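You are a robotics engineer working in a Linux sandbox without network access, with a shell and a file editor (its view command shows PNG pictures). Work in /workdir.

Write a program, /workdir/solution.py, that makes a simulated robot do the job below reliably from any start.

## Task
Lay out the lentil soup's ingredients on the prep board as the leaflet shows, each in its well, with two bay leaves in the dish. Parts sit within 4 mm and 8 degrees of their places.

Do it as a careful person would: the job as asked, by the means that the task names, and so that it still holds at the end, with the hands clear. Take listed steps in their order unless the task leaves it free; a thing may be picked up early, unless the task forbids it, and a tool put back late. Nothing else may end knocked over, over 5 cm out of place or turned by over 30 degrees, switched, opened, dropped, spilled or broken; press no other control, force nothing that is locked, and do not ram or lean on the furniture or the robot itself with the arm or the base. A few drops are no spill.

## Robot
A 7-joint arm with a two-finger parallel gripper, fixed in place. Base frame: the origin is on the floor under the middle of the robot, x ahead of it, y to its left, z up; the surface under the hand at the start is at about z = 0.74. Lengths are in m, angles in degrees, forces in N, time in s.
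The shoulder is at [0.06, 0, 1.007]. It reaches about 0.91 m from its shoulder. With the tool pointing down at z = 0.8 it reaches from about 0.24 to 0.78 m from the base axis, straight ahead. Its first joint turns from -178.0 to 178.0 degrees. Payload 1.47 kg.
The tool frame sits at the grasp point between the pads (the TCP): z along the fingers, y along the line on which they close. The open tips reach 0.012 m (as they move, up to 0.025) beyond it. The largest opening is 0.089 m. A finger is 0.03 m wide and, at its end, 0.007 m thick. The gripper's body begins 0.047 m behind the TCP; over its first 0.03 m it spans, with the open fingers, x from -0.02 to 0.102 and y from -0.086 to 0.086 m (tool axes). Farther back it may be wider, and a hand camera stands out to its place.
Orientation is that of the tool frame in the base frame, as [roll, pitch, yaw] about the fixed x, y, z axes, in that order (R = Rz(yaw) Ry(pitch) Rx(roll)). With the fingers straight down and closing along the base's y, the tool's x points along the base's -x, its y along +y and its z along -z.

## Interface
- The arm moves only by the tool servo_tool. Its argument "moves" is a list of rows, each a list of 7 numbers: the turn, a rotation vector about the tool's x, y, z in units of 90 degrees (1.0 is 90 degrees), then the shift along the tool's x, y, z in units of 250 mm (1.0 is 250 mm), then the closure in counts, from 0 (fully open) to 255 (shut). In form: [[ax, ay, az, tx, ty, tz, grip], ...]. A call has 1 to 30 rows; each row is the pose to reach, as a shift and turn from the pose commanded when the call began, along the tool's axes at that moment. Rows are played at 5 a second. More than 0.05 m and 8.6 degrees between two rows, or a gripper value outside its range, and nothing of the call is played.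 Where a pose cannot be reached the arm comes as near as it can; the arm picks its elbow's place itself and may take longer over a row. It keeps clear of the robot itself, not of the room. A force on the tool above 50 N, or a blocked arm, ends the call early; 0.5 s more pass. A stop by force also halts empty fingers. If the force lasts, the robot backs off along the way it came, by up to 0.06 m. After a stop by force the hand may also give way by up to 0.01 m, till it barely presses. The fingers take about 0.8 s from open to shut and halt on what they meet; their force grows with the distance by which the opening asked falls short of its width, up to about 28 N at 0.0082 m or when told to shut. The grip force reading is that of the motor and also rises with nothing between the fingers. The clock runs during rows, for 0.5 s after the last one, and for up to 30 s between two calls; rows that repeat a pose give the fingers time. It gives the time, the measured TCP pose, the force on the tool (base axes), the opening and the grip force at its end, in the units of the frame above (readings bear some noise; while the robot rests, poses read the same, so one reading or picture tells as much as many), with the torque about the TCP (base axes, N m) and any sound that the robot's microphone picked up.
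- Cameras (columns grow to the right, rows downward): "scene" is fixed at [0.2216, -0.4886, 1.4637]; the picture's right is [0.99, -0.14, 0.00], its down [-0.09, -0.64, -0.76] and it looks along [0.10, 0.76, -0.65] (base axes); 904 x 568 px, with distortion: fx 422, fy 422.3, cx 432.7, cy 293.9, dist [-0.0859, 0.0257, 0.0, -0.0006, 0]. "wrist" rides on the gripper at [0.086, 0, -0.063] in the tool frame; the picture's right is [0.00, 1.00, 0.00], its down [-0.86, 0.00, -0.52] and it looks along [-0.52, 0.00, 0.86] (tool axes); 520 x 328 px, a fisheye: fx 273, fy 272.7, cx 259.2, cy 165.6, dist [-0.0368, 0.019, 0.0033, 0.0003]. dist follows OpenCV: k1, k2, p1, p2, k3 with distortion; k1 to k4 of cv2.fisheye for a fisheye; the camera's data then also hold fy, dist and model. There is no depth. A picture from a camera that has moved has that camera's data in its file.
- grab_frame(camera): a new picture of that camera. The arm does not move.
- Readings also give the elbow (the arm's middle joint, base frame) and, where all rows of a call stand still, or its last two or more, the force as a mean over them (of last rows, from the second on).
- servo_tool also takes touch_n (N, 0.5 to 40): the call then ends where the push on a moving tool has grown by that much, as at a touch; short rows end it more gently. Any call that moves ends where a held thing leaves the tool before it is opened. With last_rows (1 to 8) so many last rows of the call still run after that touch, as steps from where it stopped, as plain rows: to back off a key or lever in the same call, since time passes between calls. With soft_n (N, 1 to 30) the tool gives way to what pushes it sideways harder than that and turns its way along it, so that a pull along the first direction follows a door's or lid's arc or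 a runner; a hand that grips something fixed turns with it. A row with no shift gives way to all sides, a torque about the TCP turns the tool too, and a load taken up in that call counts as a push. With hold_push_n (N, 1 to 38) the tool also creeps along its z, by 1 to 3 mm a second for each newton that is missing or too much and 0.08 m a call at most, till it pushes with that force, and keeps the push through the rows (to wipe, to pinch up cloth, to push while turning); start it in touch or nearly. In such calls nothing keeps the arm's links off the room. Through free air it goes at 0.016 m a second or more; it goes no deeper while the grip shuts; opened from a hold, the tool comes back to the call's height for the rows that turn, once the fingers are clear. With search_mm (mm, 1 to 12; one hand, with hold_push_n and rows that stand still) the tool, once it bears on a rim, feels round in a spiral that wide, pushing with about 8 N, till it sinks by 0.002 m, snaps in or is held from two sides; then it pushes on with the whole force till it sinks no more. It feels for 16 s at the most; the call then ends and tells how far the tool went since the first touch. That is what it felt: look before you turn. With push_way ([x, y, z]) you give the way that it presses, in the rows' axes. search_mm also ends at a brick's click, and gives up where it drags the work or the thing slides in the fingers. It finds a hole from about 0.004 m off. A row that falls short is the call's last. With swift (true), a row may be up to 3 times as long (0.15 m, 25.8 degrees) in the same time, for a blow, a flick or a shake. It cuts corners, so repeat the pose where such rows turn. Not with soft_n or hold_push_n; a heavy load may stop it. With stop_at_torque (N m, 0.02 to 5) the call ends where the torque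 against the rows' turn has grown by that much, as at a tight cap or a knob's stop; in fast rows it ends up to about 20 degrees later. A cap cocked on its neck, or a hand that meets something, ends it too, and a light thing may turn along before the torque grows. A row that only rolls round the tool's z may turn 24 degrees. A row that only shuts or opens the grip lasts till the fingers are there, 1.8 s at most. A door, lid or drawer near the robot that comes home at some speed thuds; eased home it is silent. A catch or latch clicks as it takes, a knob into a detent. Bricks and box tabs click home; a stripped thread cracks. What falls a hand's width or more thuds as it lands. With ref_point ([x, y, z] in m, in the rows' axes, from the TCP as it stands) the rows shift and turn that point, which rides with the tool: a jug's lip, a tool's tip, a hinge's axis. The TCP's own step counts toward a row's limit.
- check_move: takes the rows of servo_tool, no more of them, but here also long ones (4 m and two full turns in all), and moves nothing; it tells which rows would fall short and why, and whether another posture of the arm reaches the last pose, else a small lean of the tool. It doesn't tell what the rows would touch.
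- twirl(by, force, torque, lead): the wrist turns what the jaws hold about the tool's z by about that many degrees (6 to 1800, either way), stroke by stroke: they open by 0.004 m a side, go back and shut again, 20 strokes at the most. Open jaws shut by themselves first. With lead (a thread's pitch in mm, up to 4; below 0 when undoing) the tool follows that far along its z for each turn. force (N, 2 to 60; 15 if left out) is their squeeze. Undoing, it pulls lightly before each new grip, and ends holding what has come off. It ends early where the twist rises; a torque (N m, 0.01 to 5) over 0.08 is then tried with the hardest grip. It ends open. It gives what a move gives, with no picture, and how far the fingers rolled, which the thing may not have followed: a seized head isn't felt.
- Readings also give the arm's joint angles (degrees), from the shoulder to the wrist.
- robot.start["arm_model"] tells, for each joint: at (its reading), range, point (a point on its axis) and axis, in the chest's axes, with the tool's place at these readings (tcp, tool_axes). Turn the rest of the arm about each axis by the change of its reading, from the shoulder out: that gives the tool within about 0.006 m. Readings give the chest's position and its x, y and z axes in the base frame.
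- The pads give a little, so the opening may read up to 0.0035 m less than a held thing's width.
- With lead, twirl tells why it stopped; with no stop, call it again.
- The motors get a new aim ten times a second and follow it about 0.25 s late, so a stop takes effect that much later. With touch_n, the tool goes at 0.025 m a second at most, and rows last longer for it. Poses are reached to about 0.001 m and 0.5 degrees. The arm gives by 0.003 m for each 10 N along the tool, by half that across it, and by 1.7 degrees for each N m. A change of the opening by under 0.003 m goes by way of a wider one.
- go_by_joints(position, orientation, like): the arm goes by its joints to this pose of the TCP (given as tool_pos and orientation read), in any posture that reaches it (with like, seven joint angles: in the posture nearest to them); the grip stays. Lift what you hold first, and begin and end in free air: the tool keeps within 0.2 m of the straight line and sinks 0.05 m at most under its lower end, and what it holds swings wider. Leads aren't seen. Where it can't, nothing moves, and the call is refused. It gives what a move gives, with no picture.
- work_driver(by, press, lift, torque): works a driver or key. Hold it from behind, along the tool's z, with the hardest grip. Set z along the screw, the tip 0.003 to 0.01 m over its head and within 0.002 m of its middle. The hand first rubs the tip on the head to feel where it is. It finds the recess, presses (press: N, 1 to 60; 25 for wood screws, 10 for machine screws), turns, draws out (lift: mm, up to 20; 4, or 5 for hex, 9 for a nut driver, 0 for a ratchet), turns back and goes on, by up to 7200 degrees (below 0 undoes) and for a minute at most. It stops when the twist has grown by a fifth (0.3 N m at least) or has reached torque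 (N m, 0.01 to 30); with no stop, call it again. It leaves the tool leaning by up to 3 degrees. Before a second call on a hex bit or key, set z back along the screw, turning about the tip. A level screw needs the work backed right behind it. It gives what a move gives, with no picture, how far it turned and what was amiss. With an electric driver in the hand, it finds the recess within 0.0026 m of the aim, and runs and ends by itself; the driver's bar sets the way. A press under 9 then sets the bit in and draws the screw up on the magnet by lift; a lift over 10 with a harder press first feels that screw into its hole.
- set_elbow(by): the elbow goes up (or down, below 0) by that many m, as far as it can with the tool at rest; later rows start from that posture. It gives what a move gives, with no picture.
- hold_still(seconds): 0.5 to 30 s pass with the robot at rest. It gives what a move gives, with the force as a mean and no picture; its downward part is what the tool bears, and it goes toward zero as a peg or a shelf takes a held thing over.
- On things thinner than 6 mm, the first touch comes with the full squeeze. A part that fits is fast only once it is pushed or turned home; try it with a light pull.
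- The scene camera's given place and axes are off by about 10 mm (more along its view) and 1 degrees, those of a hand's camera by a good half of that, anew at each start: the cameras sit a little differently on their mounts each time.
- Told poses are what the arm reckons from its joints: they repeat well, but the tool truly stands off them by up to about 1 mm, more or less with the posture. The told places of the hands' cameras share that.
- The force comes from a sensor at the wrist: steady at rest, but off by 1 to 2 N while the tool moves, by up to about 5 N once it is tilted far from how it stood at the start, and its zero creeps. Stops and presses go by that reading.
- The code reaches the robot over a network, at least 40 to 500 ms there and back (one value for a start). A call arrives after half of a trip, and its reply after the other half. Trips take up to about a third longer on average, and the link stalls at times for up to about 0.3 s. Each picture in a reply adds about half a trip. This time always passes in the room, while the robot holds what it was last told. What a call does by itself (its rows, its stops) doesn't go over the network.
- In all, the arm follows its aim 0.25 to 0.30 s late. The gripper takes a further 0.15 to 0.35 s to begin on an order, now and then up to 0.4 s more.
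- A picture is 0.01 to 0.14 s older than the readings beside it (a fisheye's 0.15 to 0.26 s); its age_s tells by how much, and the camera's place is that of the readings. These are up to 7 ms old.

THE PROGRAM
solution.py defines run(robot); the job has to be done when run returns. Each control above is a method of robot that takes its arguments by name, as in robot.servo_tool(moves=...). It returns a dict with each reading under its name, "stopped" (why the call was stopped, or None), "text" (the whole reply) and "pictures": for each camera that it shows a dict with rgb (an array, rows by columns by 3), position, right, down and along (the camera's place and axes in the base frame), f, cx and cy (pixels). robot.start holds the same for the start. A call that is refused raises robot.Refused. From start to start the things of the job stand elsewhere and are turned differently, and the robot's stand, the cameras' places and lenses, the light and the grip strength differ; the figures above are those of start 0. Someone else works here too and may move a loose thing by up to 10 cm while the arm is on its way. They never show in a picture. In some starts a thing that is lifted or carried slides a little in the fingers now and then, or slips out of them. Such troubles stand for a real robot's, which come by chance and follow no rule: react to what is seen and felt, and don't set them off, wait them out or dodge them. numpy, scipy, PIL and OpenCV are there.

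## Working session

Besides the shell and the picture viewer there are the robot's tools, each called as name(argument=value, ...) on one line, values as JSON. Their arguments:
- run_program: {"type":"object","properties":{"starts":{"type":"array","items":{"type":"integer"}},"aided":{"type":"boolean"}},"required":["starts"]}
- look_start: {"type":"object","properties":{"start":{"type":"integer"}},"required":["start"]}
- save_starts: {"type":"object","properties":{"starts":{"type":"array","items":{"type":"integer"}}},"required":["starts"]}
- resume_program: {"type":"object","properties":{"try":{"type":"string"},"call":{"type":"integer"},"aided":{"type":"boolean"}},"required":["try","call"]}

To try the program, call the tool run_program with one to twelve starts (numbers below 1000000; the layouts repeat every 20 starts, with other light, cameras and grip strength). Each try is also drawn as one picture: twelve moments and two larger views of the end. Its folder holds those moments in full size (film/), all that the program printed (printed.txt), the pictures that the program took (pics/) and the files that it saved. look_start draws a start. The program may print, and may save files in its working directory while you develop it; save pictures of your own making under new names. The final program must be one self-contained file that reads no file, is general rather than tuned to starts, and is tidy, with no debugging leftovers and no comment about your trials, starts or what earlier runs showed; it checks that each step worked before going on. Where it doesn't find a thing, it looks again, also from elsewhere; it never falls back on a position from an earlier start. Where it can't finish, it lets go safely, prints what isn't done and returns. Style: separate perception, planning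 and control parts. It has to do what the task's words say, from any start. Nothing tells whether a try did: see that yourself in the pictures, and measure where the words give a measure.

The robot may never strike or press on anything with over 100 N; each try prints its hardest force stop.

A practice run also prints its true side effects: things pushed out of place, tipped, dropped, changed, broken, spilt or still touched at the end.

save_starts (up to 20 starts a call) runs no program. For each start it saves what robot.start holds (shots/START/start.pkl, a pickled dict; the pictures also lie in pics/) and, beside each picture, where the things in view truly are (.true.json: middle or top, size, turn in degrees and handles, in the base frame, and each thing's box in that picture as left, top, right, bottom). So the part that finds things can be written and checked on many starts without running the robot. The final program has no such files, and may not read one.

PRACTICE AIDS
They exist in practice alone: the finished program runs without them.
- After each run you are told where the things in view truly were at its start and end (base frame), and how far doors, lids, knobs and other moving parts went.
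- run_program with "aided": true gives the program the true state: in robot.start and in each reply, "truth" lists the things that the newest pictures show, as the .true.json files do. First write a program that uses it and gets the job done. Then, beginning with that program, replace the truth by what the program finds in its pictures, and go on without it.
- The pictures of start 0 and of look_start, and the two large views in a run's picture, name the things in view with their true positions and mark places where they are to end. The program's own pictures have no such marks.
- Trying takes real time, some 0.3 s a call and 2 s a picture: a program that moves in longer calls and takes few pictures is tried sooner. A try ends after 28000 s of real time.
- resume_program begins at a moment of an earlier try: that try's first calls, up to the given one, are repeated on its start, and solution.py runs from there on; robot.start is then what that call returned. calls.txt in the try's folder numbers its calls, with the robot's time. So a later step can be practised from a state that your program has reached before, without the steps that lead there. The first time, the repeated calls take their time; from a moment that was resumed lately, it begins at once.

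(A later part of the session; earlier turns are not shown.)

```bash
cd /workdir/runs; cut -c1-170 011_start0/log.txt | head -210
```

```text
  17.6 board [0.5285 0.2216 0.7721] -44.96 cam [-2.18 -2.73 -7.75 -0.12  0.24 -0.11] [61.414062 64.66504  65.05957 ] True
  22.1     fit survey #3 paprika [0.59, 0.04, 0.03] (320.2 25.0 -1.4 y0 t0) TRUE(319.7 24.4 -1.0 y-0 t0)
  22.1     fit survey #3 rack [0.67, 0.58, 0.3] (388.2 -114.9 -7.0 y-179 t0) 
  22.1     fit survey #3 jar [0.78, 0.02, 0.01] (255.3 109.6 22.5 y-0 t0) TRUE(254.7 109.3 23.0 y-0 t0)
  22.1     fit survey #3 coriander [0.7, 0.04, 0.0] (345.1 114.9 -1.2 y1 t0) TRUE(344.6 114.2 -1.0 y-0 t0)
  22.1     fit survey #3 cumin [0.63, 0.06, 0.04] (245.5 14.8 -1.1 y1 t0) TRUE(244.8 14.6 -1.0 y-0 t0)
  22.1     fit survey #3 oregano [0.67, 0.06, 0.03] (395.2 29.9 -1.1 y0 t0) TRUE(394.7 30.0 -0.9 y-0 t0)
  22.1     fit survey #3 onion [0.45, 0.23, 0.0] NO (491.6 106.7 -10.6 y-0 t0) TRUE(-390.1 99.9 1.2 y20 t0)
  22.1     fit survey #3 dish [0.92, 0.06, 0.01] (262.0 -100.4 -5.2 y0 t0) TRUE(261.7 -100.0 -5.9 y-0 t0)
  31.0     fit survey #4 tomato [0.76, 0.18, 0.08] (-294.9 5.7 1.4 y0 t0) TRUE(-295.5 5.1 1.8 y-0 t0)
  31.0     fit survey #4 onion [0.88, 0.33, 0.08] (-390.1 100.2 1.1 y-1 t0) TRUE(-390.1 99.9 1.2 y20 t0)
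  31.0     fit survey #4 first potato [0.83, 0.68, 0.16] (-326.6 -110.2 -0.6 y66 t0) TRUE(-326.7 -110.9 -0.2 y70 t5)
  31.0     fit survey #4 second potato [0.68, 0.16, 0.08] (-246.3 -86.2 -0.6 y104 t0) TRUE(-246.0 -86.9 -0.1 y105 t5)
  31.0     fit survey #4 squash [0.68, 0.19, 0.13] (-270.3 110.6 -0.1 y8 t0) TRUE(-270.6 110.4 -0.3 y8 t0)
  31.0     fit survey #4 sausage [0.61, 0.07, 0.0] (-395.3 -69.8 -6.5 y86 t0) TRUE(-395.9 -69.8 -6.2 y86 t0)
  44.1     fit find_leaves #6 rack [0.61, 0.61] (385.0 -115.8 -7.6 y180 t0) 
  44.1     fit find_leaves #6 first leaf [0.57] (369.8 -116.4 14.3 y-1 t81) TRUE(369.1 -115.6 15.2 y-5 t78)
  44.1     fit find_leaves #6 second leaf [0.63] (410.2 -116.2 14.1 y-4 t80) TRUE(409.4 -116.3 15.2 y-5 t78)
  44.1 == jar
  44.1     plan lean 16/16 roll -34/-62 tip 45.6 spare 0.042 target (-135.0 82.0 31.0 y0 t0)
  48.8     fit approach #7 jar [0.8, 0.8] (255.2 109.3 22.2 y-1 t0) TRUE(254.7 109.3 23.0 y-0 t0)
  48.8     plan lean 16/16 roll -34/-62 tip 45.6 spare 0.042 target (-135.0 82.0 31.0 y0 t0)
  54.1     residual (np.float64(0.0003662044465481899), np.float64(0.3099798644923278))
  57.7     feel short 0.2 F [-0.1, 0.5, 0.0] w 0.076
  57.7     inhand #8 q0.77 [-0.1  0.1 -0.2] [ 0. -0. -1.] (255.2 109.1 22.5 y-0 t0) TRUE(254.7 109.3 23.0 y-0 t0)
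  60.5     grip 0.0 -> 54.5 27.5 N
  67.4     inhand #9 q0.75 [ 0.4  0.4 -0.5] [ 0. -0. -0.] (-134.5 81.2 55.2 y0 t0) TRUE(-135.6 81.4 54.8 y1 t0)
  73.8     residual (np.float64(0.0005062828747842508), np.float64(0.31205273032385705))
  77.4     stop: stopped in row 14: the force on the tool changed by as much as was asked; the commanded pose now lies on the row's line, as far along as the tool got Non
  77.4     feel short 2.0 F [-0.1, 0.3, -2.0] w 0.0545
  78.9     grip 66.0 -> 66.1 0.0 N
  89.3     fit inspect #11 jar [0.78, 0.77] (-135.1 81.6 30.2 y-2 t0) TRUE(-135.6 81.3 30.8 y1 t0)
  89.3     inspect True [0.9 2.1]
  89.3   done
  89.3 == coriander
  89.3     plan lean 24/24 roll 2/-13 tip 19.9 spare 0.030 target (100.0 82.0 7.0 y0 t0)
  94.9     fit approach #12 coriander [0.69, 0.69] (345.2 114.5 -0.9 y0 t0) TRUE(344.6 114.2 -1.0 y-0 t0)
  94.9     plan lean 24/24 roll 1/-13 tip 19.8 spare 0.030 target (100.0 82.0 7.0 y0 t0)
 100.1     residual (np.float64(0.0006878843640641972), np.float64(0.028310682485216194))
 103.4     feel short 0.6 F [0.2, 0.4, 0.0] w 0.06
 107.8     residual (np.float64(0.0009941267010844833), np.float64(0.028310682485216194))
 107.8     inhand #13 q0.73 [0.1 0.7 0.3] [ 0. -0. -0.] (344.9 114.3 -1.0 y0 t0) TRUE(344.6 114.2 -1.0 y-0 t0)
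 110.5     grip 0.0 -> 40.0 27.4 N
 115.2     inhand #14 q0.68 [0.9 0.2 0. ] [ 0. -0.  0.] (101.7 82.8 31.7 y0 t0) TRUE(100.6 82.6 30.9 y-0 t0)
 121.6     residual (np.float64(0.0009366487458014697), np.float64(0.3772055321809774))
 125.2     stop: stopped in row 14: the force on the tool changed by as much as was asked; the commanded pose now lies on the row's line, as far along as the tool got Non
 125.2     feel short 2.7 F [-0.3, 0.2, 0.7] w 0.04
 126.7     grip 50.0 -> 49.6 0.0 N
 137.5     fit inspect #16 coriander [0.68, 0.66] (100.1 82.1 6.8 y-0 t0) TRUE(99.9 81.9 6.9 y-0 t0)
 137.5     inspect True [0.3 0.2]
 137.5   done
 137.5 == cumin
 137.5     plan lean 0/0 roll -29/-48 tip 14.5 spare 0.069 target (25.0 82.0 7.0 y0 t0)
 143.6     fit approach #17 cumin [0.72, 0.7] (245.3 14.5 -0.7 y0 t1) TRUE(244.8 14.6 -1.0 y-0 t0)
 143.6     plan lean 0/0 roll -30/-48 tip 14.5 spare 0.070 target (25.0 82.0 7.0 y0 t0)
 152.4     feel short 0.6 F [-0.1, -0.1, 0.3] w 0.0603
 156.7     residual (np.float64(0.0003894440063370342), np.float64(0.36743627103818866))
 156.7     inhand #18 q0.69 [ 0.4 -0.4 -0.6] [ 0. -0.  0.] (245.6 14.7 -0.3 y-0 t0) TRUE(244.8 14.6 -1.0 y-0 t0)
 158.9     grip 0.0 -> 39.7 27.6 N
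 163.8     inhand #19 q0.59 [ 0.1  0.3 -0.2] [ 0. -1.  0.] (25.3 82.0 32.0 y-0 t1) TRUE(24.9 81.9 31.9 y-0 t1)
 170.2     residual (np.float64(0.0008780180976547302), np.float64(0.1579359819499563))
 173.7     stop: stopped in row 14: the force on the tool changed by as much as was asked; the commanded pose now lies on the row's line, as far along as the tool got Non
 173.7     feel short 2.1 F [0.0, -0.1, 0.9] w 0.0397
 175.2     grip 50.0 -> 50.5 0.0 N
 185.2     fit inspect #21 cumin [0.54, 0.54] (24.6 82.3 7.1 y0 t0) TRUE(24.2 82.6 6.9 y-0 t0)
 185.2     inspect True [0.6 0.5]
 185.2   done
 185.2 == oregano
 185.2     plan lean 16/16 roll -22/-55 tip 18.0 spare 0.020 target (-50.0 82.0 7.0 y0 t0)
 190.9     fit approach #22 oregano [0.72, 0.7] (395.1 29.3 -0.3 y0 t0) TRUE(394.7 30.0 -0.9 y-0 t0)
 190.9     plan lean 16/16 roll -22/-55 tip 17.8 spare 0.020 target (-50.0 82.0 7.0 y0 t0)
 196.2     residual (np.float64(0.0009014339771597296), np.float64(0.28311713873903543))
 199.6     feel short 0.2 F [0.0, 0.5, 0.2] w 0.06
 199.6     inhand #23 q0.69 [0.3 0.3 0. ] [ 0. -0. -0.] (395.5 29.3 -0.0 y1 t0) TRUE(394.7 30.0 -0.9 y-0 t0)
 202.4     grip 0.0 -> 39.7 28.0 N
 212.0     inhand #24 q0.44 [-0.1  0.6  0.6] [-0. -0. -0.] (-49.7 81.5 30.3 y0 t0) TRUE(-50.1 82.0 29.8 y-0 t0)
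 218.3     residual (np.float64(0.000728434656996944), np.float64(0.33849600681048986))
 221.8     stop: stopped in row 13: the force on the tool changed by as much as was asked; the commanded pose now lies on the row's line, as far along as the tool got Non
 221.8     feel short 2.0 F [0.2, 0.3, 0.3] w 0.0397
 223.3     grip 50.0 -> 49.9 0.1 N
 234.7     fit inspect #26 oregano [0.43, 0.42] NO (-50.3 82.3 7.1 y-3 t0) TRUE(-50.7 82.7 6.8 y-0 t0)
 234.7 TROUBLE in inspect it isn't where it was put
 236.4     grip 88.8 -> 88.7 0.1 N
 247.2     fit find #28 oregano [0.45, 0.44] NO (-50.5 82.3 6.9 y0 t0) TRUE(-50.7 82.7 6.8 y-0 t0)
 247.2     fit find #28 oregano [0.44, 0.42, 0.04] NO (-50.6 82.5 7.0 y-1 t0) TRUE(-50.7 82.7 6.8 y-0 t0)
 252.0     fit survey #29 oregano [] NO  TRUE(-50.7 82.7 6.8 y-0 t0)
 258.3     fit survey #30 oregano [0.05, 0.05, 0.03] NO (-267.2 119.2 -1.0 y-1 t0) TRUE(-50.7 82.7 6.8 y-0 t0)
 262.4     fit survey #31 oregano [0.49, 0.04, 0.02] (-50.7 82.5 7.0 y-1 t0) TRUE(-50.7 82.7 6.8 y-0 t0)
 272.0     fit inspect #33 oregano [0.43, 0.43] NO (-50.6 82.2 6.8 y1 t0) TRUE(-50.7 82.7 6.8 y-0 t0)
 272.0 TROUBLE in inspect it isn't where it was put
 273.6     grip 88.8 -> 88.7 0.0 N
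 284.7     fit find #35 oregano [0.44, 0.44] NO (-50.4 82.2 7.0 y-2 t0) TRUE(-50.7 82.7 6.8 y-0 t0)
 284.7     fit find #35 oregano [0.43, 0.42, 0.04] NO (-50.4 82.3 6.9 y-1 t0) TRUE(-50.7 82.7 6.8 y-0 t0)
 289.5     fit survey #36 oregano [] NO  TRUE(-50.7 82.7 6.8 y-0 t0)
 295.7     fit survey #37 oregano [0.07, 0.05, 0.04] NO (-283.6 91.3 -1.0 y-0 t0) TRUE(-50.7 82.7 6.8 y-0 t0)
 299.8     fit survey #38 oregano [0.52, 0.07, 0.02] (-50.6 82.7 7.0 y0 t0) TRUE(-50.7 82.7 6.8 y-0 t0)
 309.5     fit inspect #40 oregano [0.45, 0.44] NO (-50.5 82.4 7.0 y2 t0) TRUE(-50.7 82.7 6.8 y-0 t0)
 309.5 TROUBLE in inspect it isn't where it was put
 311.1     grip 88.8 -> 88.7 0.2 N
 322.2     fit find #42 oregano [0.44, 0.44] NO (-50.5 82.2 7.0 y7 t0) TRUE(-50.7 82.7 6.8 y-0 t0)
 322.2     fit find #42 oregano [0.43, 0.42, 0.05] NO (-50.2 82.2 7.3 y-1 t0) TRUE(-50.7 82.7 6.8 y-0 t0)
 327.1     fit survey #43 oregano [] NO  TRUE(-50.7 82.7 6.8 y-0 t0)
 333.2     fit survey #44 oregano [0.08, 0.04, 0.02] NO (-280.7 92.8 -1.0 y-0 t0) TRUE(-50.7 82.7 6.8 y-0 t0)
 337.3     fit survey #45 oregano [0.5, 0.05, 0.03] (-50.6 82.7 7.1 y-0 t0) TRUE(-50.7 82.7 6.8 y-0 t0)
 346.9     fit inspect #47 oregano [0.43, 0.43] NO (-50.5 82.5 6.8 y-3 t0) TRUE(-50.7 82.7 6.8 y-0 t0)
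 346.9 TROUBLE in inspect it isn't where it was put
 348.6     grip 88.8 -> 88.7 0.0 N
 359.4     fit find #49 oregano [0.44, 0.43] NO (-50.5 82.3 7.0 y9 t0) TRUE(-50.7 82.7 6.8 y-0 t0)
 359.4     fit find #49 oregano [0.43, 0.42, 0.05] NO (-50.3 82.3 7.2 y-0 t0) TRUE(-50.7 82.7 6.8 y-0 t0)
 364.1     fit survey #50 oregano [] NO  TRUE(-50.7 82.7 6.8 y-0 t0)
 370.8     fit survey #51 oregano [0.06, 0.03, 0.03] NO (-276.5 128.3 -0.9 y0 t0) TRUE(-50.7 82.7 6.8 y-0 t0)
 374.9     fit survey #52 oregano [0.5, 0.06, 0.02] (-50.8 82.4 7.0 y-0 t0) TRUE(-50.7 82.7 6.8 y-0 t0)
 384.5     fit inspect #54 oregano [0.43, 0.43] NO (-50.3 82.3 7.1 y4 t0) TRUE(-50.7 82.7 6.8 y-0 t0)
 384.5 TROUBLE in inspect it isn't where it was put
 386.2     grip 88.8 -> 88.7 0.0 N
 397.2     fit find #56 oregano [0.45, 0.45] (-50.6 82.4 7.0 y-0 t0) TRUE(-50.7 82.7 6.8 y-0 t0)
 404.8     fit inspect #58 oregano [0.45, 0.44] NO (-50.3 82.2 6.7 y-8 t0) TRUE(-50.7 82.7 6.8 y-0 t0)
 404.8 TROUBLE in inspect it isn't where it was put
 406.5     grip 88.8 -> 88.7 0.1 N
 410.4   FAILED it isn't where it was put
 410.4 == tomato
 410.4     plan lean 0/0 roll -88/-64 tip 13.0 spare 0.216 target (-62.0 0.0 9.5 y0 t0)
 414.1     fit approach #59 tomato [0.78, 0.76] (-294.6 5.4 1.4 y3 t0) TRUE(-295.5 5.1 1.8 y-0 t0)
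 414.1     plan lean 0/0 roll -86/-64 tip 13.0 spare 0.217 target (-62.0 0.0 9.5 y0 t0)
 419.2     residual (np.float64(0.0004370123379373153), np.float64(0.2411968011068205))
 422.6     feel short 0.5 F [0.3, 0.3, 0.6] w 0.0719
 427.0     residual (np.float64(0.0008734691418401932), np.float64(0.18479395737177243))
 427.0     inhand #60 q0.68 [0.4 0.  0.6] [-0. -0.  0.] (-294.1 5.2 1.5 y2 t0) TRUE(-295.5 5.1 1.8 y-0 t0)
 429.2     grip 47.5 -> 49.9 3.9 N
 434.1     inhand #61 q0.38 [ 0.6  0.1 -0. ] [ 0. -0.  0.] (-61.6 0.6 33.5 y0 t0) TRUE(-63.5 0.7 31.9 y-2 t1)
 440.4     residual (np.float64(0.0008314938825415035), np.float64(0.32923521499888014))
 443.6     stop: stopped in row 12: the force on the tool changed by as much as was asked; the commanded pose now lies on the row's line, as far along as the tool got Non
 443.6     feel short 3.4 F [-0.1, 0.0, 0.9] w 0.0499
 445.1     grip 62.0 -> 62.3 0.0 N
 455.3     fit inspect #63 tomato [0.64, 0.64] (-62.6 -0.3 9.0 y-1 t0) TRUE(-62.8 -0.0 9.9 y-3 t0)
 455.3     inspect True [0.8 0. ]
 455.3   done
 455.3 == onion
 455.3     plan lean 8/8 roll -66/-41 tip 15.1 spare 0.109 target (-135.0 0.0 9.5 y0 t0)
 460.3     fit approach #64 onion [0.91, 0.91] (-389.7 100.2 1.2 y0 t0) TRUE(-390.1 99.9 1.2 y20 t0)
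 460.3     plan lean 8/8 roll -65/-41 tip 15.1 spare 0.110 target (-135.0 0.0 9.5 y0 t0)
 465.4     residual (np.float64(0.0011241629586558914), np.float64(0.3446679532205979))
 468.7     feel short 1.3 F [0.1, 0.3, 0.6] w 0.0699
 470.2     inhand #65 q0.82 [-0.5  0.2  0.5] [-0.  0. -0.] (-389.8 100.0 0.6 y0 t0) TRUE(-390.1 99.9 1.2 y20 t0)
 472.4     grip 46.0 -> 49.3 6.3 N
 477.5     inhand #66 q0.72 [-0.7  0.2  0.8] [ 0.  0. -0.] (-135.2 -0.2 31.3 y0 t0) TRUE(-135.0 0.0 32.3 y20 t0)
 487.8     stop: stopped in row 14: the force on the tool changed by as much as was asked; the commanded pose now lies on the row's line, as far along as the tool got Non
 487.8     feel short 1.1 F [0.3, 0.7, 1.2] w 0.0493
 489.2     grip 60.0 -> 60.0 0.1 N
 500.2     fit inspect #68 onion [0.9, 0.89] (-134.9 -0.2 8.7 y-2 t0) TRUE(-135.0 0.0 9.3 y20 t0)
 500.2     inspect True [0.8 0.1]
 500.2   done
 500.2 == first potato
 500.2     plan lean 0/0 roll -38/-67 tip 13.0 spare 0.316 target (8.0 6.0 7.5 y0 t0)
 505.4     fit approach #69 first potato [0.77, 0.77] (-325.9 -111.1 -0.6 y69 t0) TRUE(-326.7 -110.9 -0.2 y70 t5)
 505.4     plan lean 0/0 roll -35/-67 tip 13.0 spare 0.318 target (8.0 6.0 7.5 y0 t0)
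 510.4     residual (np.float64(0.000578588668583973), np.float64(0.14654178252937594))
 513.7     feel short 0.6 F [0.1, 0.1, 0.6] w 0.0629
 518.1     residual (np.float64(0.0007435225486669587), np.float64(0.5363673903328013))
 518.1     inhand #70 q0.73 [ 0.4 -0.7 -0. ] [-0. -0. -0.] (-326.2 -111.2 -0.4 y69 t0) TRUE(-326.7 -110.9 -0.2 y70 t5)
 520.8     grip 38.5 -> 42.9 11.1 N
 527.8     inhand #71 q0.69 [0.2 0.5 0.1] [-0.  0. -0.] (8.0 4.7 29.8 y-0 t0) TRUE(7.2 4.9 29.9 y2 t5)
 537.6     stop: stopped in row 13: the force on the tool changed by as much as was asked; the commanded pose now lies on the row's line, as far along as the tool got Non
 537.6     feel short 2.1 F [0.2, 0.1, 0.9] w 0.0429
 539.0     grip 53.0 -> 53.1 0.0 N
 549.5     fit inspect #73 first potato [0.74, 0.74] (9.1 7.2 7.5 y1 t0) TRUE(8.6 7.7 7.9 y2 t5)
 549.5     inspect True [1.6 0.8]
 549.5   done
 549.5 == second potato
 549.5     plan lean 0/0 roll 10/-62 tip 13.0 spare 0.316 target (78.0 16.0 7.5 y0 t0)
 553.6     fit approach #74 second potato [0.78, 0.78] (-244.7 -86.5 -1.0 y107 t0) TRUE(-246.0 -86.9 -0.1 y105 t5)
 553.6     plan lean 0/0 roll 14/-62 tip 13.0 spare 0.316 target (78.0 16.0 7.5 y0 t0)
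 558.7     residual (np.float64(0.00048410472286305615), np.float64(0.2089390494601773))
 562.1     feel short 0.4 F [0.4, 0.1, 0.6] w 0.0629
 566.5     residual (np.float64(0.0011505972201159703), np.float64(0.11684326927554373))
 566.5     inhand #75 q0.76 [0.2 0.7 0.2] [-0.  0.  0.] (-244.8 -86.6 -0.4 y107 t0) TRUE(-246.0 -86.9 -0.1 y105 t5)
 569.2     grip 38.5 -> 42.9 10.5 N
 575.7     inhand #76 q0.75 [0.6 0.7 0.1] [-0. -0.  0.] (78.3 16.8 31.6 y0 t0) TRUE(77.9 17.6 31.9 y-2 t5)
 582.0     residual (np.float64(0.000681500873647524), np.float64(0.20981968889111416))
 585.4     stop: stopped in row 13: the force on the tool changed by as much as was asked; the commanded pose now lies on the row's line, as far along as the tool got Non
 585.4     feel short 2.3 F [0.5, 0.1, 0.9] w 0.0429
 586.9     grip 53.0 -> 53.1 0.1 N
 596.9     fit inspect #78 second potato [0.82, 0.82] (78.9 14.7 7.2 y-4 t0) TRUE(78.6 15.4 7.9 y-3 t5)
 596.9     inspect True [1.6 3.7]
 596.9   done
 596.9 == squash
 596.9     plan lean 0/0 roll 93/119 tip 11.0 spare 0.118 target (27.0 -82.0 8.0 y0 t0)
 601.6     fit approach #79 squash [0.51, 0.51] (-269.4 111.7 -0.5 y6 t1) TRUE(-270.6 110.4 -0.3 y8 t0)
 601.6     plan lean 1/0 roll 92/119 tip 11.1 spare 0.113 target (27.0 -82.0 8.0 y0 t0)
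 606.7     residual (np.float64(0.000488404405840574), np.float64(0.23572929590734876))
 610.2     feel short 0.8 F [0.1, 0.2, 0.6] w 0.058
 613.1     inhand #80 q0.64 [ 1.8 -1.6 -2.3] [-1. -1. -1.] (-270.9 110.0 1.8 y8 t0) TRUE(-270.6 110.4 -0.3 y8 t0)
 615.1     grip 35.2 -> 38.0 6.6 N
 621.6     inhand #81 q0.52 [ 2.6 -1.5 -1.9] [-0. -3. -2.] (25.1 -83.9 33.0 y2 t3) TRUE(26.2 -83.5 31.0 y1 t1)
 630.1     stop: stopped in row 13: the force on the tool changed by as much as was asked; the commanded pose now lies on the row's line, as far along as the tool got Non
 630.1     feel short 1.6 F [0.2, -0.1, 0.9] w 0.038
 631.8     grip 48.0 -> 48.4 0.0 N
 642.4     fit inspect #83 squash [0.55, 0.55] (27.6 -83.6 6.9 y-1 t0) TRUE(26.9 -82.8 8.0 y-1 t0)
 642.4     inspect True [2. 1.]
 642.4   done
 642.4 == sausage
 642.4     plan lean 0/0 roll -25/-75 tip 12.3 spare 0.250 target (-100.0 -82.0 1.8 y0 t0)
 647.6     fit approach #84 sausage [0.62, 0.61] (-395.1 -70.0 -6.8 y86 t0) TRUE(-395.9 -69.8 -6.2 y86 t0)
 647.6     plan lean 0/0 roll -25/-75 tip 12.4 spare 0.250 target (-100.0 -82.0 1.8 y0 t0)
 656.0     feel short 0.5 F [0.2, 0.1, 0.6] w 0.0484
 660.4     residual (np.float64(0.0009931777669620807), np.float64(0.2721627011515536))
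 660.4     inhand #85 q0.64 [-1.1 -0.1  0. ] [ 1. -1.  0.] (-395.0 -70.8 -7.7 y86 t2) TRUE(-395.9 -69.8 -6.2 y86 t0)
 662.4     grip 25.2 -> 27.3 5.2 N
 667.7     inhand #86 q0.74 [-0.7  0.1 -0.2] [-0. -1. -0.] (-101.1 -81.7 26.5 y1 t1) TRUE(-100.4 -81.3 27.9 y1 t0)
 674.2     residual (np.float64(0.0007298500171246053), np.float64(0.3930202552420854))
```

```bash
cd /workdir/runs && cut -c1-170 011_start0/log.txt | tail -n +211 | grep -v residual; for s in 2 7; do echo; grep -E "==|inspect|TROUBLE|search|END|board" 011_start$s/log.txt | cut -c1-150 | awk '!/oregano \[/ || c++<2' | grep -v "TROUBLE in inspect" | head -70; done
```

```text
 677.6     stop: stopped in row 13: the force on the tool changed by as much as was asked; the commanded pose now lies on the row's line, as far along as the tool got Non
 677.6     feel short 2.0 F [0.0, -0.3, 0.9] w 0.0273
 679.0     grip 38.0 -> 38.0 0.0 N
 690.0     fit inspect #88 sausage [0.78, 0.77] (-101.0 -79.0 2.0 y-0 t0) TRUE(-101.1 -79.2 1.9 y-0 t10)
 690.0     inspect False [3.2 0.5]
 690.0     plan lean 0/0 roll 104/105 tip 12.4 spare 0.304 target (-100.0 -82.0 1.8 y0 t0)
 694.2     fit approach #89 sausage [0.75, 0.75] (-101.2 -79.2 2.2 y-0 t0) TRUE(-101.1 -79.2 1.9 y-0 t10)
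 694.2     plan lean 0/0 roll 104/105 tip 12.3 spare 0.304 target (-100.0 -82.0 1.8 y0 t0)
 702.6     feel short 1.1 F [0.1, 0.0, 0.5] w 0.0476
 707.0     inhand #90 q0.67 [ 0.1 -0.7  0.2] [-0.  0.  0.] (-101.3 -79.2 1.8 y-1 t1) TRUE(-101.1 -79.2 1.9 y-0 t10)
 709.2     grip 25.2 -> 27.3 4.0 N
 710.9     inhand #91 q0.67 [-0.8  0.5  1.1] [ 1. -1. -0.] (-99.8 -81.6 23.9 y0 t1) TRUE(-100.4 -81.3 24.9 y-0 t9)
 720.9     stop: stopped in row 14: the force on the tool changed by as much as was asked; the commanded pose now lies on the row's line, as far along as the tool got Non
 720.9     feel short 1.7 F [0.2, 0.1, 0.6] w 0.0273
 722.4     grip 38.0 -> 38.0 0.1 N
 733.4     fit inspect #93 sausage [0.78, 0.78] (-101.0 -81.2 1.7 y0 t0) TRUE(-100.4 -81.3 1.9 y-0 t11)
 733.4     inspect True [1.2 0.3]
 733.4   done
 733.4 == dish
 733.4     plan lean 18/18 roll 110/97 tip 16.0 spare 0.254 target (127.0 -70.0 2.5 y0 t0)
 738.0     fit approach #94 dish [0.77, 0.76] (262.0 -100.2 -5.6 y4 t0) TRUE(261.7 -100.0 -5.9 y-0 t0)
 738.0     plan lean 18/18 roll 114/97 tip 16.0 spare 0.249 target (127.0 -70.0 2.5 y0 t0)
 746.6     feel short 1.1 F [0.1, 0.3, 0.1] w 0.0255
 748.1     inhand #95 q0.47 [ 0.1 -0.  -0.7] [ 0. -0.  0.] (262.0 -100.4 -5.1 y4 t0) TRUE(261.7 -100.0 -5.9 y-0 t0)
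 750.1     grip 0.0 -> 6.1 27.4 N
 753.4     inhand #96 q0.44 [-0.9 -0.6 -0.5] [ 0. -0.  0.] (127.6 -71.3 27.3 y-0 t1) TRUE(126.6 -70.9 27.0 y-5 t1)
 763.3     stop: stopped in row 13: the force on the tool changed by as much as was asked; the commanded pose now lies on the row's line, as far along as the tool got Non
 763.3     feel short 1.7 F [-0.1, 0.3, 0.5] w 0.0061
 764.7     grip 16.0 -> 15.7 0.0 N
 775.4     fit inspect #98 dish [0.87, 0.87] (127.1 -70.2 2.3 y-0 t0) TRUE(125.9 -70.2 2.0 y-5 t0)
 775.4     inspect True [0.3 0.1]
 775.4   done
 775.4 == first leaf
 775.4     plan lean 0/45 roll 52/38 tip 0.6 spare 0.062 target (124.2 -59.0 15.2 y-0 t45)
 779.2     plan lean 0/45 roll 52/38 tip 0.6 spare 0.062 target (124.2 -59.0 15.2 y-0 t45)
 787.5     feel short 1.1 F [0.0, 0.0, 0.4] w 0.0223
 793.3     grip 0.0 -> 2.0 23.6 N
 808.8     feel short 0.9 F [-0.1, -0.8, 0.9] w 0.002
 810.4     grip 8.0 -> 8.1 0.0 N
 822.0     fit inspect #102 first leaf [0.81, 0.81] (127.9 -58.9 -6.2 y-2 t0) TRUE(127.3 -58.9 -6.0 y-2 t3)
 822.0     inspect True [0.9 1.7]
 822.0   done
 822.0 == second leaf
 822.0     plan lean 0/45 roll 56/40 tip 0.6 spare 0.029 target (124.2 -81.0 15.2 y-0 t45)
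 828.0     plan lean 0/45 roll 56/40 tip 0.6 spare 0.029 target (124.2 -81.0 15.2 y-0 t45)
 836.5     feel short 1.0 F [0.0, -0.2, 0.4] w 0.0215
 842.5     grip 0.0 -> 2.0 23.6 N
 857.6     feel short 0.5 F [-0.2, -0.8, 1.0] w 0.002
 859.2     grip 8.0 -> 8.1 0.1 N
 870.9     fit inspect #106 second leaf [0.85, 0.85] (126.9 -80.9 -6.4 y-1 t0) TRUE(126.6 -80.8 -6.0 y-1 t3)
 870.9     inspect True [0.5 0.8]
 870.9   done
 876.0 END sausage link [-100.4  -81.3    1.9] 0 11
 876.0 END squash quarter [ 26.9 -82.8   8. ] -1 0
 876.0 END baby potato [8.6 7.7 7.9] 2 5
 876.0 END baby potato [78.6 15.4  7.9] -3 5
 876.0 END pearl onion [-135.     0.    13.8] 20 0
 876.0 END salad tomato [-62.8  -0.    9.9] -3 0
 876.0 END lentil jar [-135.6   81.3   30.8] 1 0
 876.0 END oregano tin [-50.7  82.7   6.8] 0 0
 876.0 END cumin tin [24.2 82.6  6.9] 0 0
 876.0 END coriander tin [99.9 81.9  6.9] 0 0
 876.0 END herb dish [125.9 -70.2   2. ] -5 0
 876.0 END fresh bay leaf [127.3 -58.9  -6. ] -2 3
 876.0 END fresh bay leaf [126.6 -80.8  -6. ] -1 3
 876.0 END paprika tin [319.7  24.4  -1. ] 0 0

  16.6 board [0.5389 0.2206 0.772 ] -44.08 cam [ 0.12 -1.19  0.09  0.39 -0.03  0.05] [70.17285  67.336426 61.39746 ] True
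  52.9 == jar
 101.7     fit inspect #14 jar [0.69, 0.67] (-135.1 82.0 30.1 y-4 t0) TRUE(-134.7 81.8 31.1 y-2 t0)
 101.7     inspect True [0.9 3.6]
 101.7 == coriander
 150.0     fit inspect #19 coriander [0.65, 0.63] (100.6 82.3 6.8 y1 t0) TRUE(100.8 82.9 6.9 y0 t0)
 150.0     inspect True [0.7 0.7]
 150.0 == cumin
 212.4     fit inspect #27 cumin [0.5, 0.5] (25.6 82.3 7.3 y0 t0) TRUE(25.9 82.7 7.0 y1 t0)
 212.4     inspect True [0.7 0.5]
 212.4 == oregano
 265.2     fit inspect #32 oregano [0.44, 0.44] NO (-50.1 82.9 7.3 y-3 t0) TRUE(-49.8 83.2 7.0 y0 t0)
 300.4     fit inspect #39 oregano [0.44, 0.44] NO (-50.1 82.9 7.0 y4 t0) TRUE(-49.8 83.2 7.0 y0 t0)
 448.7 == tomato
 491.3     fit inspect #72 tomato [0.56, 0.56] (-60.9 -0.3 9.2 y-1 t0) TRUE(-61.0 -0.1 10.1 y2 t0)
 491.3     inspect True [1.1 0. ]
 491.3 == onion
 536.0     fit inspect #77 onion [0.86, 0.84] (-135.1 0.1 8.9 y-2 t0) TRUE(-134.6 -0.3 9.6 y19 t0)
 536.0     inspect True [0.7 0.1]
 536.0 == first potato
 582.2     fit inspect #82 first potato [0.83, 0.83] (7.1 6.0 7.3 y-1 t0) TRUE(7.7 6.6 8.0 y0 t5)
 582.2     inspect True [0.9 1.4]
 582.2 == second potato
 627.5     fit inspect #87 second potato [0.84, 0.84] (77.2 16.7 7.1 y-1 t0) TRUE(77.1 16.8 8.0 y-1 t5)
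 627.5     inspect True [1.1 0.7]
 627.5 == squash
 652.8     local board (-0.5 0.2 0.3 y0 t0)
 674.3     fit inspect #92 squash [0.52, 0.52] (25.0 -83.2 7.7 y-1 t0) TRUE(25.3 -82.1 8.0 y-1 t0)
 674.3     inspect True [2.3 1. ]
 674.3 == sausage
 719.8     fit inspect #97 sausage [0.72, 0.71] (-100.0 -79.0 2.0 y0 t0) TRUE(-99.1 -78.6 2.1 y0 t9)
 719.8     inspect False [3.  0.2]
 754.0     fit inspect #102 sausage [0.7, 0.69] (-101.1 -80.3 1.8 y1 t0) TRUE(-100.5 -80.0 2.1 y1 t11)
 754.0     inspect True [2. 1.]
 754.0 == dish
 776.0     local board (-0.3 -0.4 0.3 y0 t0)
 805.7     fit inspect #108 dish [0.89, 0.89] (126.3 -70.3 2.4 y2 t0) TRUE(126.7 -70.3 2.0 y-3 t0)
 805.7     inspect True [0.7 0.4]
 805.7 == first leaf
 830.1     local board (0.6 -0.1 0.3 y-0 t0)
 851.7     fit inspect #112 first leaf [0.83, 0.82] (127.2 -59.4 -6.5 y-2 t0) TRUE(128.3 -59.0 -6.0 y-2 t3)
 851.7     inspect True [0.7 1.6]
 851.7 == second leaf
 898.3     fit inspect #116 second leaf [0.79, 0.78] (127.2 -80.0 -6.5 y-0 t1) TRUE(127.9 -80.2 -6.0 y-1 t3)
 898.3     inspect True [1.1 0.6]
 903.1 END sausage link [-100.5  -80.     2.1] 1 11
 903.1 END squash quarter [ 25.3 -82.1   8. ] -1 0
 903.1 END baby potato [7.7 6.6 8. ] 0 5
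 903.1 END baby potato [77.1 16.8  8. ] -1 5
 903.1 END pearl onion [-134.6   -0.3   14.1] 19 0
 903.1 END salad tomato [-61.   -0.1  10.1] 2 0
 903.1 END lentil jar [-134.7   81.8   31.1] -2 0
 903.1 END oregano tin [-49.8  83.2   7. ] 0 0
 903.1 END cumin tin [25.9 82.7  7. ] 1 0
 903.1 END coriander tin [100.8  82.9   6.9] 0 0
 903.1 END herb dish [126.7 -70.3   2. ] -3 0
 903.1 END fresh bay leaf [128.3 -59.   -6. ] -2 3
 903.1 END fresh bay leaf [127.9 -80.2  -6. ] -1 3

  16.5 board [0.537  0.2291 0.7725] -44.48 cam [ 2.63 -1.54  6.12 -0.2  -0.63  0.42] [72.63867 73.5083  71.59863] True
  40.8 == jar
  87.7     fit inspect #11 jar [0.63, 0.63] (-134.6 82.3 30.6 y13 t1) TRUE(-134.3 81.1 30.4 y13 t0)
  87.7     inspect False [ 0.7 13.1]
 123.0     fit inspect #16 jar [0.67, 0.65] (-134.2 82.3 30.2 y8 t0) TRUE(-134.3 81.1 30.4 y8 t0)
 123.0     inspect False [1.2 8. ]
 142.3 TROUBLE in aim it isn't seen in the hand
 161.6     fit inspect #23 jar [0.67, 0.66] (-135.2 81.1 30.2 y1 t0) TRUE(-135.0 80.4 30.4 y1 t0)
 161.6     inspect True [1.2 0.7]
 161.6 == coriander
 206.5     fit inspect #28 coriander [0.63, 0.61] (100.6 82.1 7.0 y-1 t0) TRUE(100.5 81.8 6.5 y0 t0)
 206.5     inspect True [0.6 0.8]
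 206.5 == cumin
 314.8     fit inspect #45 cumin [0.51, 0.51] (25.0 82.6 6.7 y0 t0) TRUE(24.8 81.8 6.4 y0 t0)
 314.8     inspect True [0.7 0.5]
 314.8 == oregano
 342.4     local board (0.6 -0.7 -0.3 y-0 t0)
 364.4     fit inspect #50 oregano [0.43, 0.43] NO (-49.3 81.7 7.0 y1 t0) TRUE(-49.4 81.7 6.4 y-2 t0)
 399.2     fit inspect #57 oregano [0.42, 0.42] NO (-49.3 81.6 6.8 y6 t0) TRUE(-49.4 81.7 6.4 y-2 t0)
 540.8 == tomato
 580.3     fit inspect #90 tomato [0.57, 0.57] (-58.2 -0.6 9.1 y1 t0) TRUE(-58.0 -0.9 9.5 y0 t0)
 580.3     inspect False [3.9 0. ]
 597.2 TROUBLE in set_down stopped in row 3: the held thing left the tool; the commanded pose is now the measured one
 640.1     fit inspect #100 tomato [0.49, 0.49] (-57.7 -0.1 8.5 y4 t0) TRUE(-58.0 -0.9 9.5 y-1 t0)
 640.1     inspect False [4.4 0.1]
 656.1 TROUBLE in take the grip is wrong
 696.3     fit inspect #110 tomato [0.4, 0.4] NO (-57.6 -0.1 8.3 y1 t0) TRUE(-58.0 -0.9 9.5 y-1 t0)
 733.1     fit inspect #118 tomato [0.4, 0.4] NO (-57.8 -0.3 7.8 y5 t0) TRUE(-58.0 -0.9 9.5 y-1 t0)
 737.7 == onion
 781.5     fit inspect #123 onion [0.91, 0.9] (-135.4 -0.2 8.6 y1 t0) TRUE(-135.0 -0.9 9.0 y22 t0)
 781.5     inspect True [1.  0.1]
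 781.5 == first potato
 802.5     local board (-0.1 -0.7 0.3 y0 t0)
 822.0     fit inspect #128 first potato [0.78, 0.78] (7.5 5.7 7.2 y-1 t0) TRUE(7.2 5.5 7.5 y0 t5)
 822.0     inspect True [0.7 1.2]
 822.0 == second potato
 845.4     local board (-0.1 -0.7 0.2 y0 t0)
 864.8     fit inspect #133 second potato [0.79, 0.77] (78.3 15.6 6.8 y-0 t0) TRUE(78.0 16.2 7.5 y0 t5)
 864.8     inspect True [0.8 0.5]
 864.8 == squash
 909.3     fit inspect #138 squash [0.52, 0.43] (28.0 -83.2 8.4 y2 t1) TRUE(28.3 -83.0 7.7 y1 t0)
 909.3     inspect True [1.6 1.8]
 909.3 == sausage
 952.0     fit inspect #143 sausage [0.77, 0.77] (-100.0 -82.1 1.8 y-0 t0) TRUE(-99.7 -82.6 1.6 y-1 t0)
 952.0     inspect True [0.2 0.3]
 952.0 == dish
 972.5     local board (-0.2 -0.7 -0.2 y0 t0)
 992.9     fit inspect #148 dish [0.79, 0.79] (126.9 -70.4 2.8 y1 t0) TRUE(126.7 -70.5 1.7 y-1 t0)
 992.9     local board (0.0 -0.6 0.2 y0 t0)
 992.9     inspect True [0.5 0.4]
 992.9 == first leaf
1012.2     local board (0.5 -0.7 0.2 y-0 t0)
1030.5     fit inspect #152 first leaf [0.78, 0.78] (127.8 -59.1 -6.3 y2 t1) TRUE(128.2 -59.2 -6.3 y1 t3)
1030.5     inspect True [0.9 1.8]
1030.5 == second leaf
1054.7     local board (0.7 -0.5 0.2 y-0 t0)
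1075.7     fit inspect #156 second leaf [0.76, 0.76] (127.4 -82.0 -6.0 y2 t1) TRUE(127.3 -82.5 -6.3 y1 t3)
1075.7     inspect True [1.1 2.1]
1080.4 END sausage link [-99.7 -82.6   1.6] -1 0
1080.4 END squash quarter [ 28.3 -83.    7.7] 1 0
1080.4 END baby potato [7.2 5.5 7.5] 0 5
1080.4 END baby potato [78.  16.2  7.5] 0 5
1080.4 END pearl onion [-135.    -0.9   13.5] 22 0
1080.4 END salad tomato [-58.   -0.9   9.5] -1 0
1080.4 END lentil jar [-135.    80.4   30.4] 1 0
1080.4 END oregano tin [-49.4  81.7   6.4] -2 0
1080.4 END cumin tin [24.8 81.8  6.4] 0 0
1080.4 END coriander tin [100.5  81.8   6.5] 0 0
1080.4 END herb dish [126.7 -70.5   1.7] -1 0
1080.4 END fresh bay leaf [128.2 -59.2  -6.3] 1 3
```

```bash
cd /workdir/runs && awk '$1<165 && $1>40 || $1>206 && $1<315 && /TROUBLE|MISS|approach/|| $1>540 && $1<665' 011_start7/log.txt | grep -v residual | cut -c1-170
```

```text
  40.8     fit find_leaves #6 rack [0.57, 0.57] (385.0 -116.0 -7.7 y180 t1) 
  40.8     fit find_leaves #6 first leaf [0.43] (369.6 -116.3 14.1 y-7 t81) TRUE(369.5 -116.5 14.8 y-6 t78)
  40.8     fit find_leaves #6 second leaf [0.6] (409.6 -115.8 13.9 y-13 t79) TRUE(409.8 -116.2 14.8 y-5 t78)
  40.8 == jar
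  40.8     plan lean 16/16 roll 17/-12 tip 45.6 spare 0.042 target (-135.0 82.0 31.0 y0 t0)
  45.2     fit approach #7 jar [0.71, 0.69] (255.2 109.1 21.8 y-14 t0) TRUE(254.9 108.7 22.5 y-1 t0)
  45.2     plan lean 16/16 roll 12/-2 tip 45.6 spare 0.043 target (-135.0 82.0 31.0 y0 t0)
  53.5     feel short 0.4 F [0.0, -0.1, -0.2] w 0.076
  57.4     inhand #8 q0.71 [ 0.1  0.1 -1.3] [-0.  0.  0.] (255.1 109.1 22.1 y-14 t1) TRUE(254.9 108.7 22.5 y-1 t0)
  60.1     grip 0.0 -> 55.2 27.6 N
  68.0     inhand #9 q0.71 [ 1.  -0.1 -2.5] [-0. -0.  0.] (-134.9 82.8 56.8 y0 t0) TRUE(-135.0 81.9 55.4 y14 t0)
  76.7     stop: stopped in row 13: the force on the tool changed by as much as was asked; the commanded pose now lies on the row's line, as far along as the tool got Non
  76.7     feel short 2.8 F [-0.1, -0.3, -2.0] w 0.0552
  78.0     grip 66.0 -> 65.6 0.0 N
  87.7     fit inspect #11 jar [0.63, 0.63] (-134.6 82.3 30.6 y13 t1) TRUE(-134.3 81.1 30.4 y13 t0)
  87.7     inspect False [ 0.7 13.1]
  87.7     plan lean 0/0 roll 101/88 tip 45.0 spare 0.141 target (-135.0 82.0 31.0 y0 t0)
  90.0     fit approach #12 jar [0.74, 0.74] (-133.8 82.6 29.6 y6 t0) TRUE(-134.3 81.1 30.4 y13 t0)
  90.0     plan lean 1/0 roll 104/98 tip 45.0 spare 0.142 target (-135.0 82.0 31.0 y0 t0)
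  98.6     feel short 0.5 F [0.0, 0.1, -0.1] w 0.0756
 102.4     inhand #13 q0.65 [ 0.7 -0.7  0.2] [ 1.  2. -1.] (-135.3 81.9 29.3 y6 t2) TRUE(-134.3 81.1 30.4 y13 t0)
 104.7     grip 0.0 -> 55.2 28.0 N
 106.2     inhand #14 q0.64 [-0.2  0.4 -1.5] [ 0.  1. -0.] (-135.0 82.5 56.0 y0 t1) TRUE(-135.0 81.9 55.4 y9 t1)
 112.2     stop: stopped in row 12: the force on the tool changed by as much as was asked; the commanded pose now lies on the row's line, as far along as the tool got Non
 112.2     feel short 2.7 F [-0.2, 0.1, -2.5] w 0.0552
 113.5     grip 66.0 -> 66.0 0.0 N
 123.0     fit inspect #16 jar [0.67, 0.65] (-134.2 82.3 30.2 y8 t0) TRUE(-134.3 81.1 30.4 y8 t0)
 123.0     inspect False [1.2 8. ]
 123.0     plan lean 0/0 roll -4/-12 tip 45.0 spare 0.139 target (-135.0 82.0 31.0 y0 t0)
 125.3     fit approach #17 jar [0.63, 0.62] (-134.6 81.9 29.7 y7 t1) TRUE(-134.3 81.1 30.4 y8 t0)
 125.3     plan lean 0/0 roll -5/-12 tip 45.0 spare 0.140 target (-135.0 82.0 31.0 y0 t0)
 133.7     feel short 0.3 F [0.0, 0.2, 0.0] w 0.076
 137.6     inhand #18 q0.62 [0.5 0.3 1.3] [-0.  2.  0.] (-134.2 82.1 28.6 y7 t2) TRUE(-134.3 81.1 30.4 y8 t0)
 139.9     grip 0.0 -> 55.2 27.6 N
 142.3     inhand #19 q0.27 [-1.  -0.1  6.7] [ 0. -1. -0.] (-135.1 81.2 48.4 y0 t1) TRUE(-135.0 80.4 30.4 y1 t0)
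 142.3 TROUBLE in aim it isn't seen in the hand
 143.7     stop: stopped in row 2: the force on the tool changed by as much as was asked; the commanded pose now lies on the row's line, as far along as the tool got None
 143.7     feel short 79.9 F [-0.2, 0.1, -2.3] w 0.0548
 145.0     grip 64.8 -> 64.8 0.0 N
 154.3     fit find #21 jar [0.1, 0.09] NO (-135.8 81.5 55.2 y7 t1) TRUE(-135.0 80.4 30.4 y1 t0)
 154.3     fit find #21 jar [0.73, 0.2, 0.15] (-135.8 82.1 29.6 y4 t1) TRUE(-135.0 80.4 30.4 y1 t0)
 161.6     fit inspect #23 jar [0.67, 0.66] (-135.2 81.1 30.2 y1 t0) TRUE(-135.0 80.4 30.4 y1 t0)
 161.6     inspect True [1.2 0.7]
 161.6   done
 161.6 == coriander
 161.6     plan lean 24/24 roll 2/-13 tip 19.9 spare 0.020 target (100.0 82.0 7.0 y0 t0)
 211.4     MISSING onion
 211.4     MISSING squash
 211.4     fit approach #29 cumin [0.67, 0.66] (245.1 14.2 -1.0 y-1 t0) TRUE(245.5 14.0 -1.4 y-1 t0)
 227.8     MISSING squash
 227.8     fit approach #32 cumin [0.64, 0.64] (245.3 14.1 -0.7 y-0 t0) TRUE(245.5 14.0 -1.4 y-1 t0)
 244.2     MISSING squash
 244.2     fit approach #35 cumin [0.63, 0.63] (245.2 14.5 -1.2 y-1 t0) TRUE(245.5 14.0 -1.4 y-1 t0)
 260.5     MISSING squash
 260.5     fit approach #38 cumin [0.65, 0.64] (245.1 14.2 -1.4 y-0 t0) TRUE(245.5 14.0 -1.4 y-1 t0)
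 276.4     fit approach #41 cumin [0.66, 0.66] (245.1 14.1 -1.4 y-1 t0) TRUE(245.5 14.0 -1.4 y-1 t0)
 540.8   FAILED it isn't where it was put
 540.8 == tomato
 540.8     plan lean 0/0 roll -87/-63 tip 13.0 spare 0.209 target (-62.0 0.0 9.5 y0 t0)
 544.3     fit approach #86 tomato [0.76, 0.75] (-294.6 5.3 1.6 y1 t0) TRUE(-294.8 4.7 1.5 y-1 t0)
 544.3     plan lean 0/0 roll -87/-63 tip 13.0 spare 0.209 target (-62.0 0.0 9.5 y0 t0)
 552.0     feel short 1.2 F [-0.2, 0.5, 0.1] w 0.0724
 553.3     inhand #87 q0.55 [ 0.4  0.3 -0.1] [-0. -0. -0.] (-293.9 5.0 1.7 y1 t0) TRUE(-294.8 4.7 1.5 y-1 t0)
 555.6     grip 47.5 -> 49.2 5.9 N
 560.3     inhand #88 q0.39 [-5.6 -0.5  9. ] [0. 0. 0.] (-67.8 -0.6 24.0 y0 t0) TRUE(-62.9 -0.2 31.5 y-1 t0)
 569.5     feel short 0.7 F [0.1, 0.1, -0.7] w 0.0492
 570.8     grip 62.0 -> 61.6 0.0 N
 580.3     fit inspect #90 tomato [0.57, 0.57] (-58.2 -0.6 9.1 y1 t0) TRUE(-58.0 -0.9 9.5 y0 t0)
 580.3     inspect False [3.9 0. ]
 580.3     plan lean 8/8 roll 48/47 tip 15.4 spare 0.238 target (-62.0 0.0 9.5 y0 t0)
 582.2     fit approach #91 tomato [0.56, 0.55] (-58.0 -0.4 9.1 y0 t0) TRUE(-58.0 -0.9 9.5 y0 t0)
 582.2     plan lean 8/8 roll 48/47 tip 15.5 spare 0.238 target (-62.0 0.0 9.5 y0 t0)
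 589.7     feel short 1.0 F [0.0, 0.2, -0.2] w 0.0716
 593.6     inhand #92 q0.56 [-0.4 -0.2  0. ] [-0. -0. -0.] (-58.1 -0.7 9.6 y0 t0) TRUE(-58.0 -0.9 9.5 y0 t0)
 596.0     grip 47.5 -> 48.4 3.2 N
 597.2     stop: stopped in row 3: the held thing left the tool; the commanded pose is now the measured one None {} F [-0.3, 0.2, 0.2]
 597.2 TROUBLE in set_down stopped in row 3: the held thing left the tool; the commanded pose is now the measured one
 599.0     stop: stopped in row 5: the force on the tool changed by as much as was asked; the commanded pose now lies on the row's line, as far along as the tool got None
 599.0     feel short 70.0 F [-0.2, 0.4, -0.2] w 0.0472
 600.2     grip 57.2 -> 57.2 0.1 N
 609.8     fit find #94 tomato [0.07, 0.06] NO (-55.5 4.4 30.3 y2 t1) TRUE(-58.0 -0.9 9.5 y-1 t0)
 609.8     fit find #94 tomato [0.14, 0.09, 0.06] NO (-52.0 -10.7 9.5 y0 t0) TRUE(-58.0 -0.9 9.5 y-1 t0)
 614.1     fit survey #95 tomato [0.0, 0.0, 0.0] NO (325.4 51.1 1.5 y0 t0) TRUE(-58.0 -0.9 9.5 y-1 t0)
 620.1     fit survey #96 tomato [0.46, 0.01, 0.0] (-58.2 0.0 9.5 y1 t0) TRUE(-58.0 -0.9 9.5 y-1 t0)
 621.9 TROUBLE in inspect the arm fell short
 622.8     grip 88.8 -> 88.8 0.1 N
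 633.9     fit find #98 tomato [0.47, 0.46] (-57.9 -0.0 9.0 y1 t0) TRUE(-58.0 -0.9 9.5 y-1 t0)
 640.1     fit inspect #100 tomato [0.49, 0.49] (-57.7 -0.1 8.5 y4 t0) TRUE(-58.0 -0.9 9.5 y-1 t0)
 640.1     inspect False [4.4 0.1]
 640.1     plan lean 0/0 roll -9/-3 tip 14.0 spare 0.211 target (-62.0 0.0 9.5 y10 t0)
 641.9     fit approach #101 tomato [0.46, 0.12] (-57.7 -0.4 8.8 y4 t0) TRUE(-58.0 -0.9 9.5 y-1 t0)
 641.9     plan lean 0/0 roll -9/-3 tip 13.8 spare 0.212 target (-62.0 0.0 9.5 y10 t0)
 649.7     feel short 0.5 F [0.2, 0.3, -0.1] w 0.0721
 653.6     inhand #102 q0.40 [-0.1  0.3 -0.2] [-0. -0. -0.] (-58.0 -0.7 9.4 y4 t0) TRUE(-58.0 -0.9 9.5 y-1 t0)
 656.1     grip 47.5 -> 48.0 0.0 N
 656.1 TROUBLE in take the grip is wrong
 657.5     grip 58.0 -> 58.4 0.0 N
```

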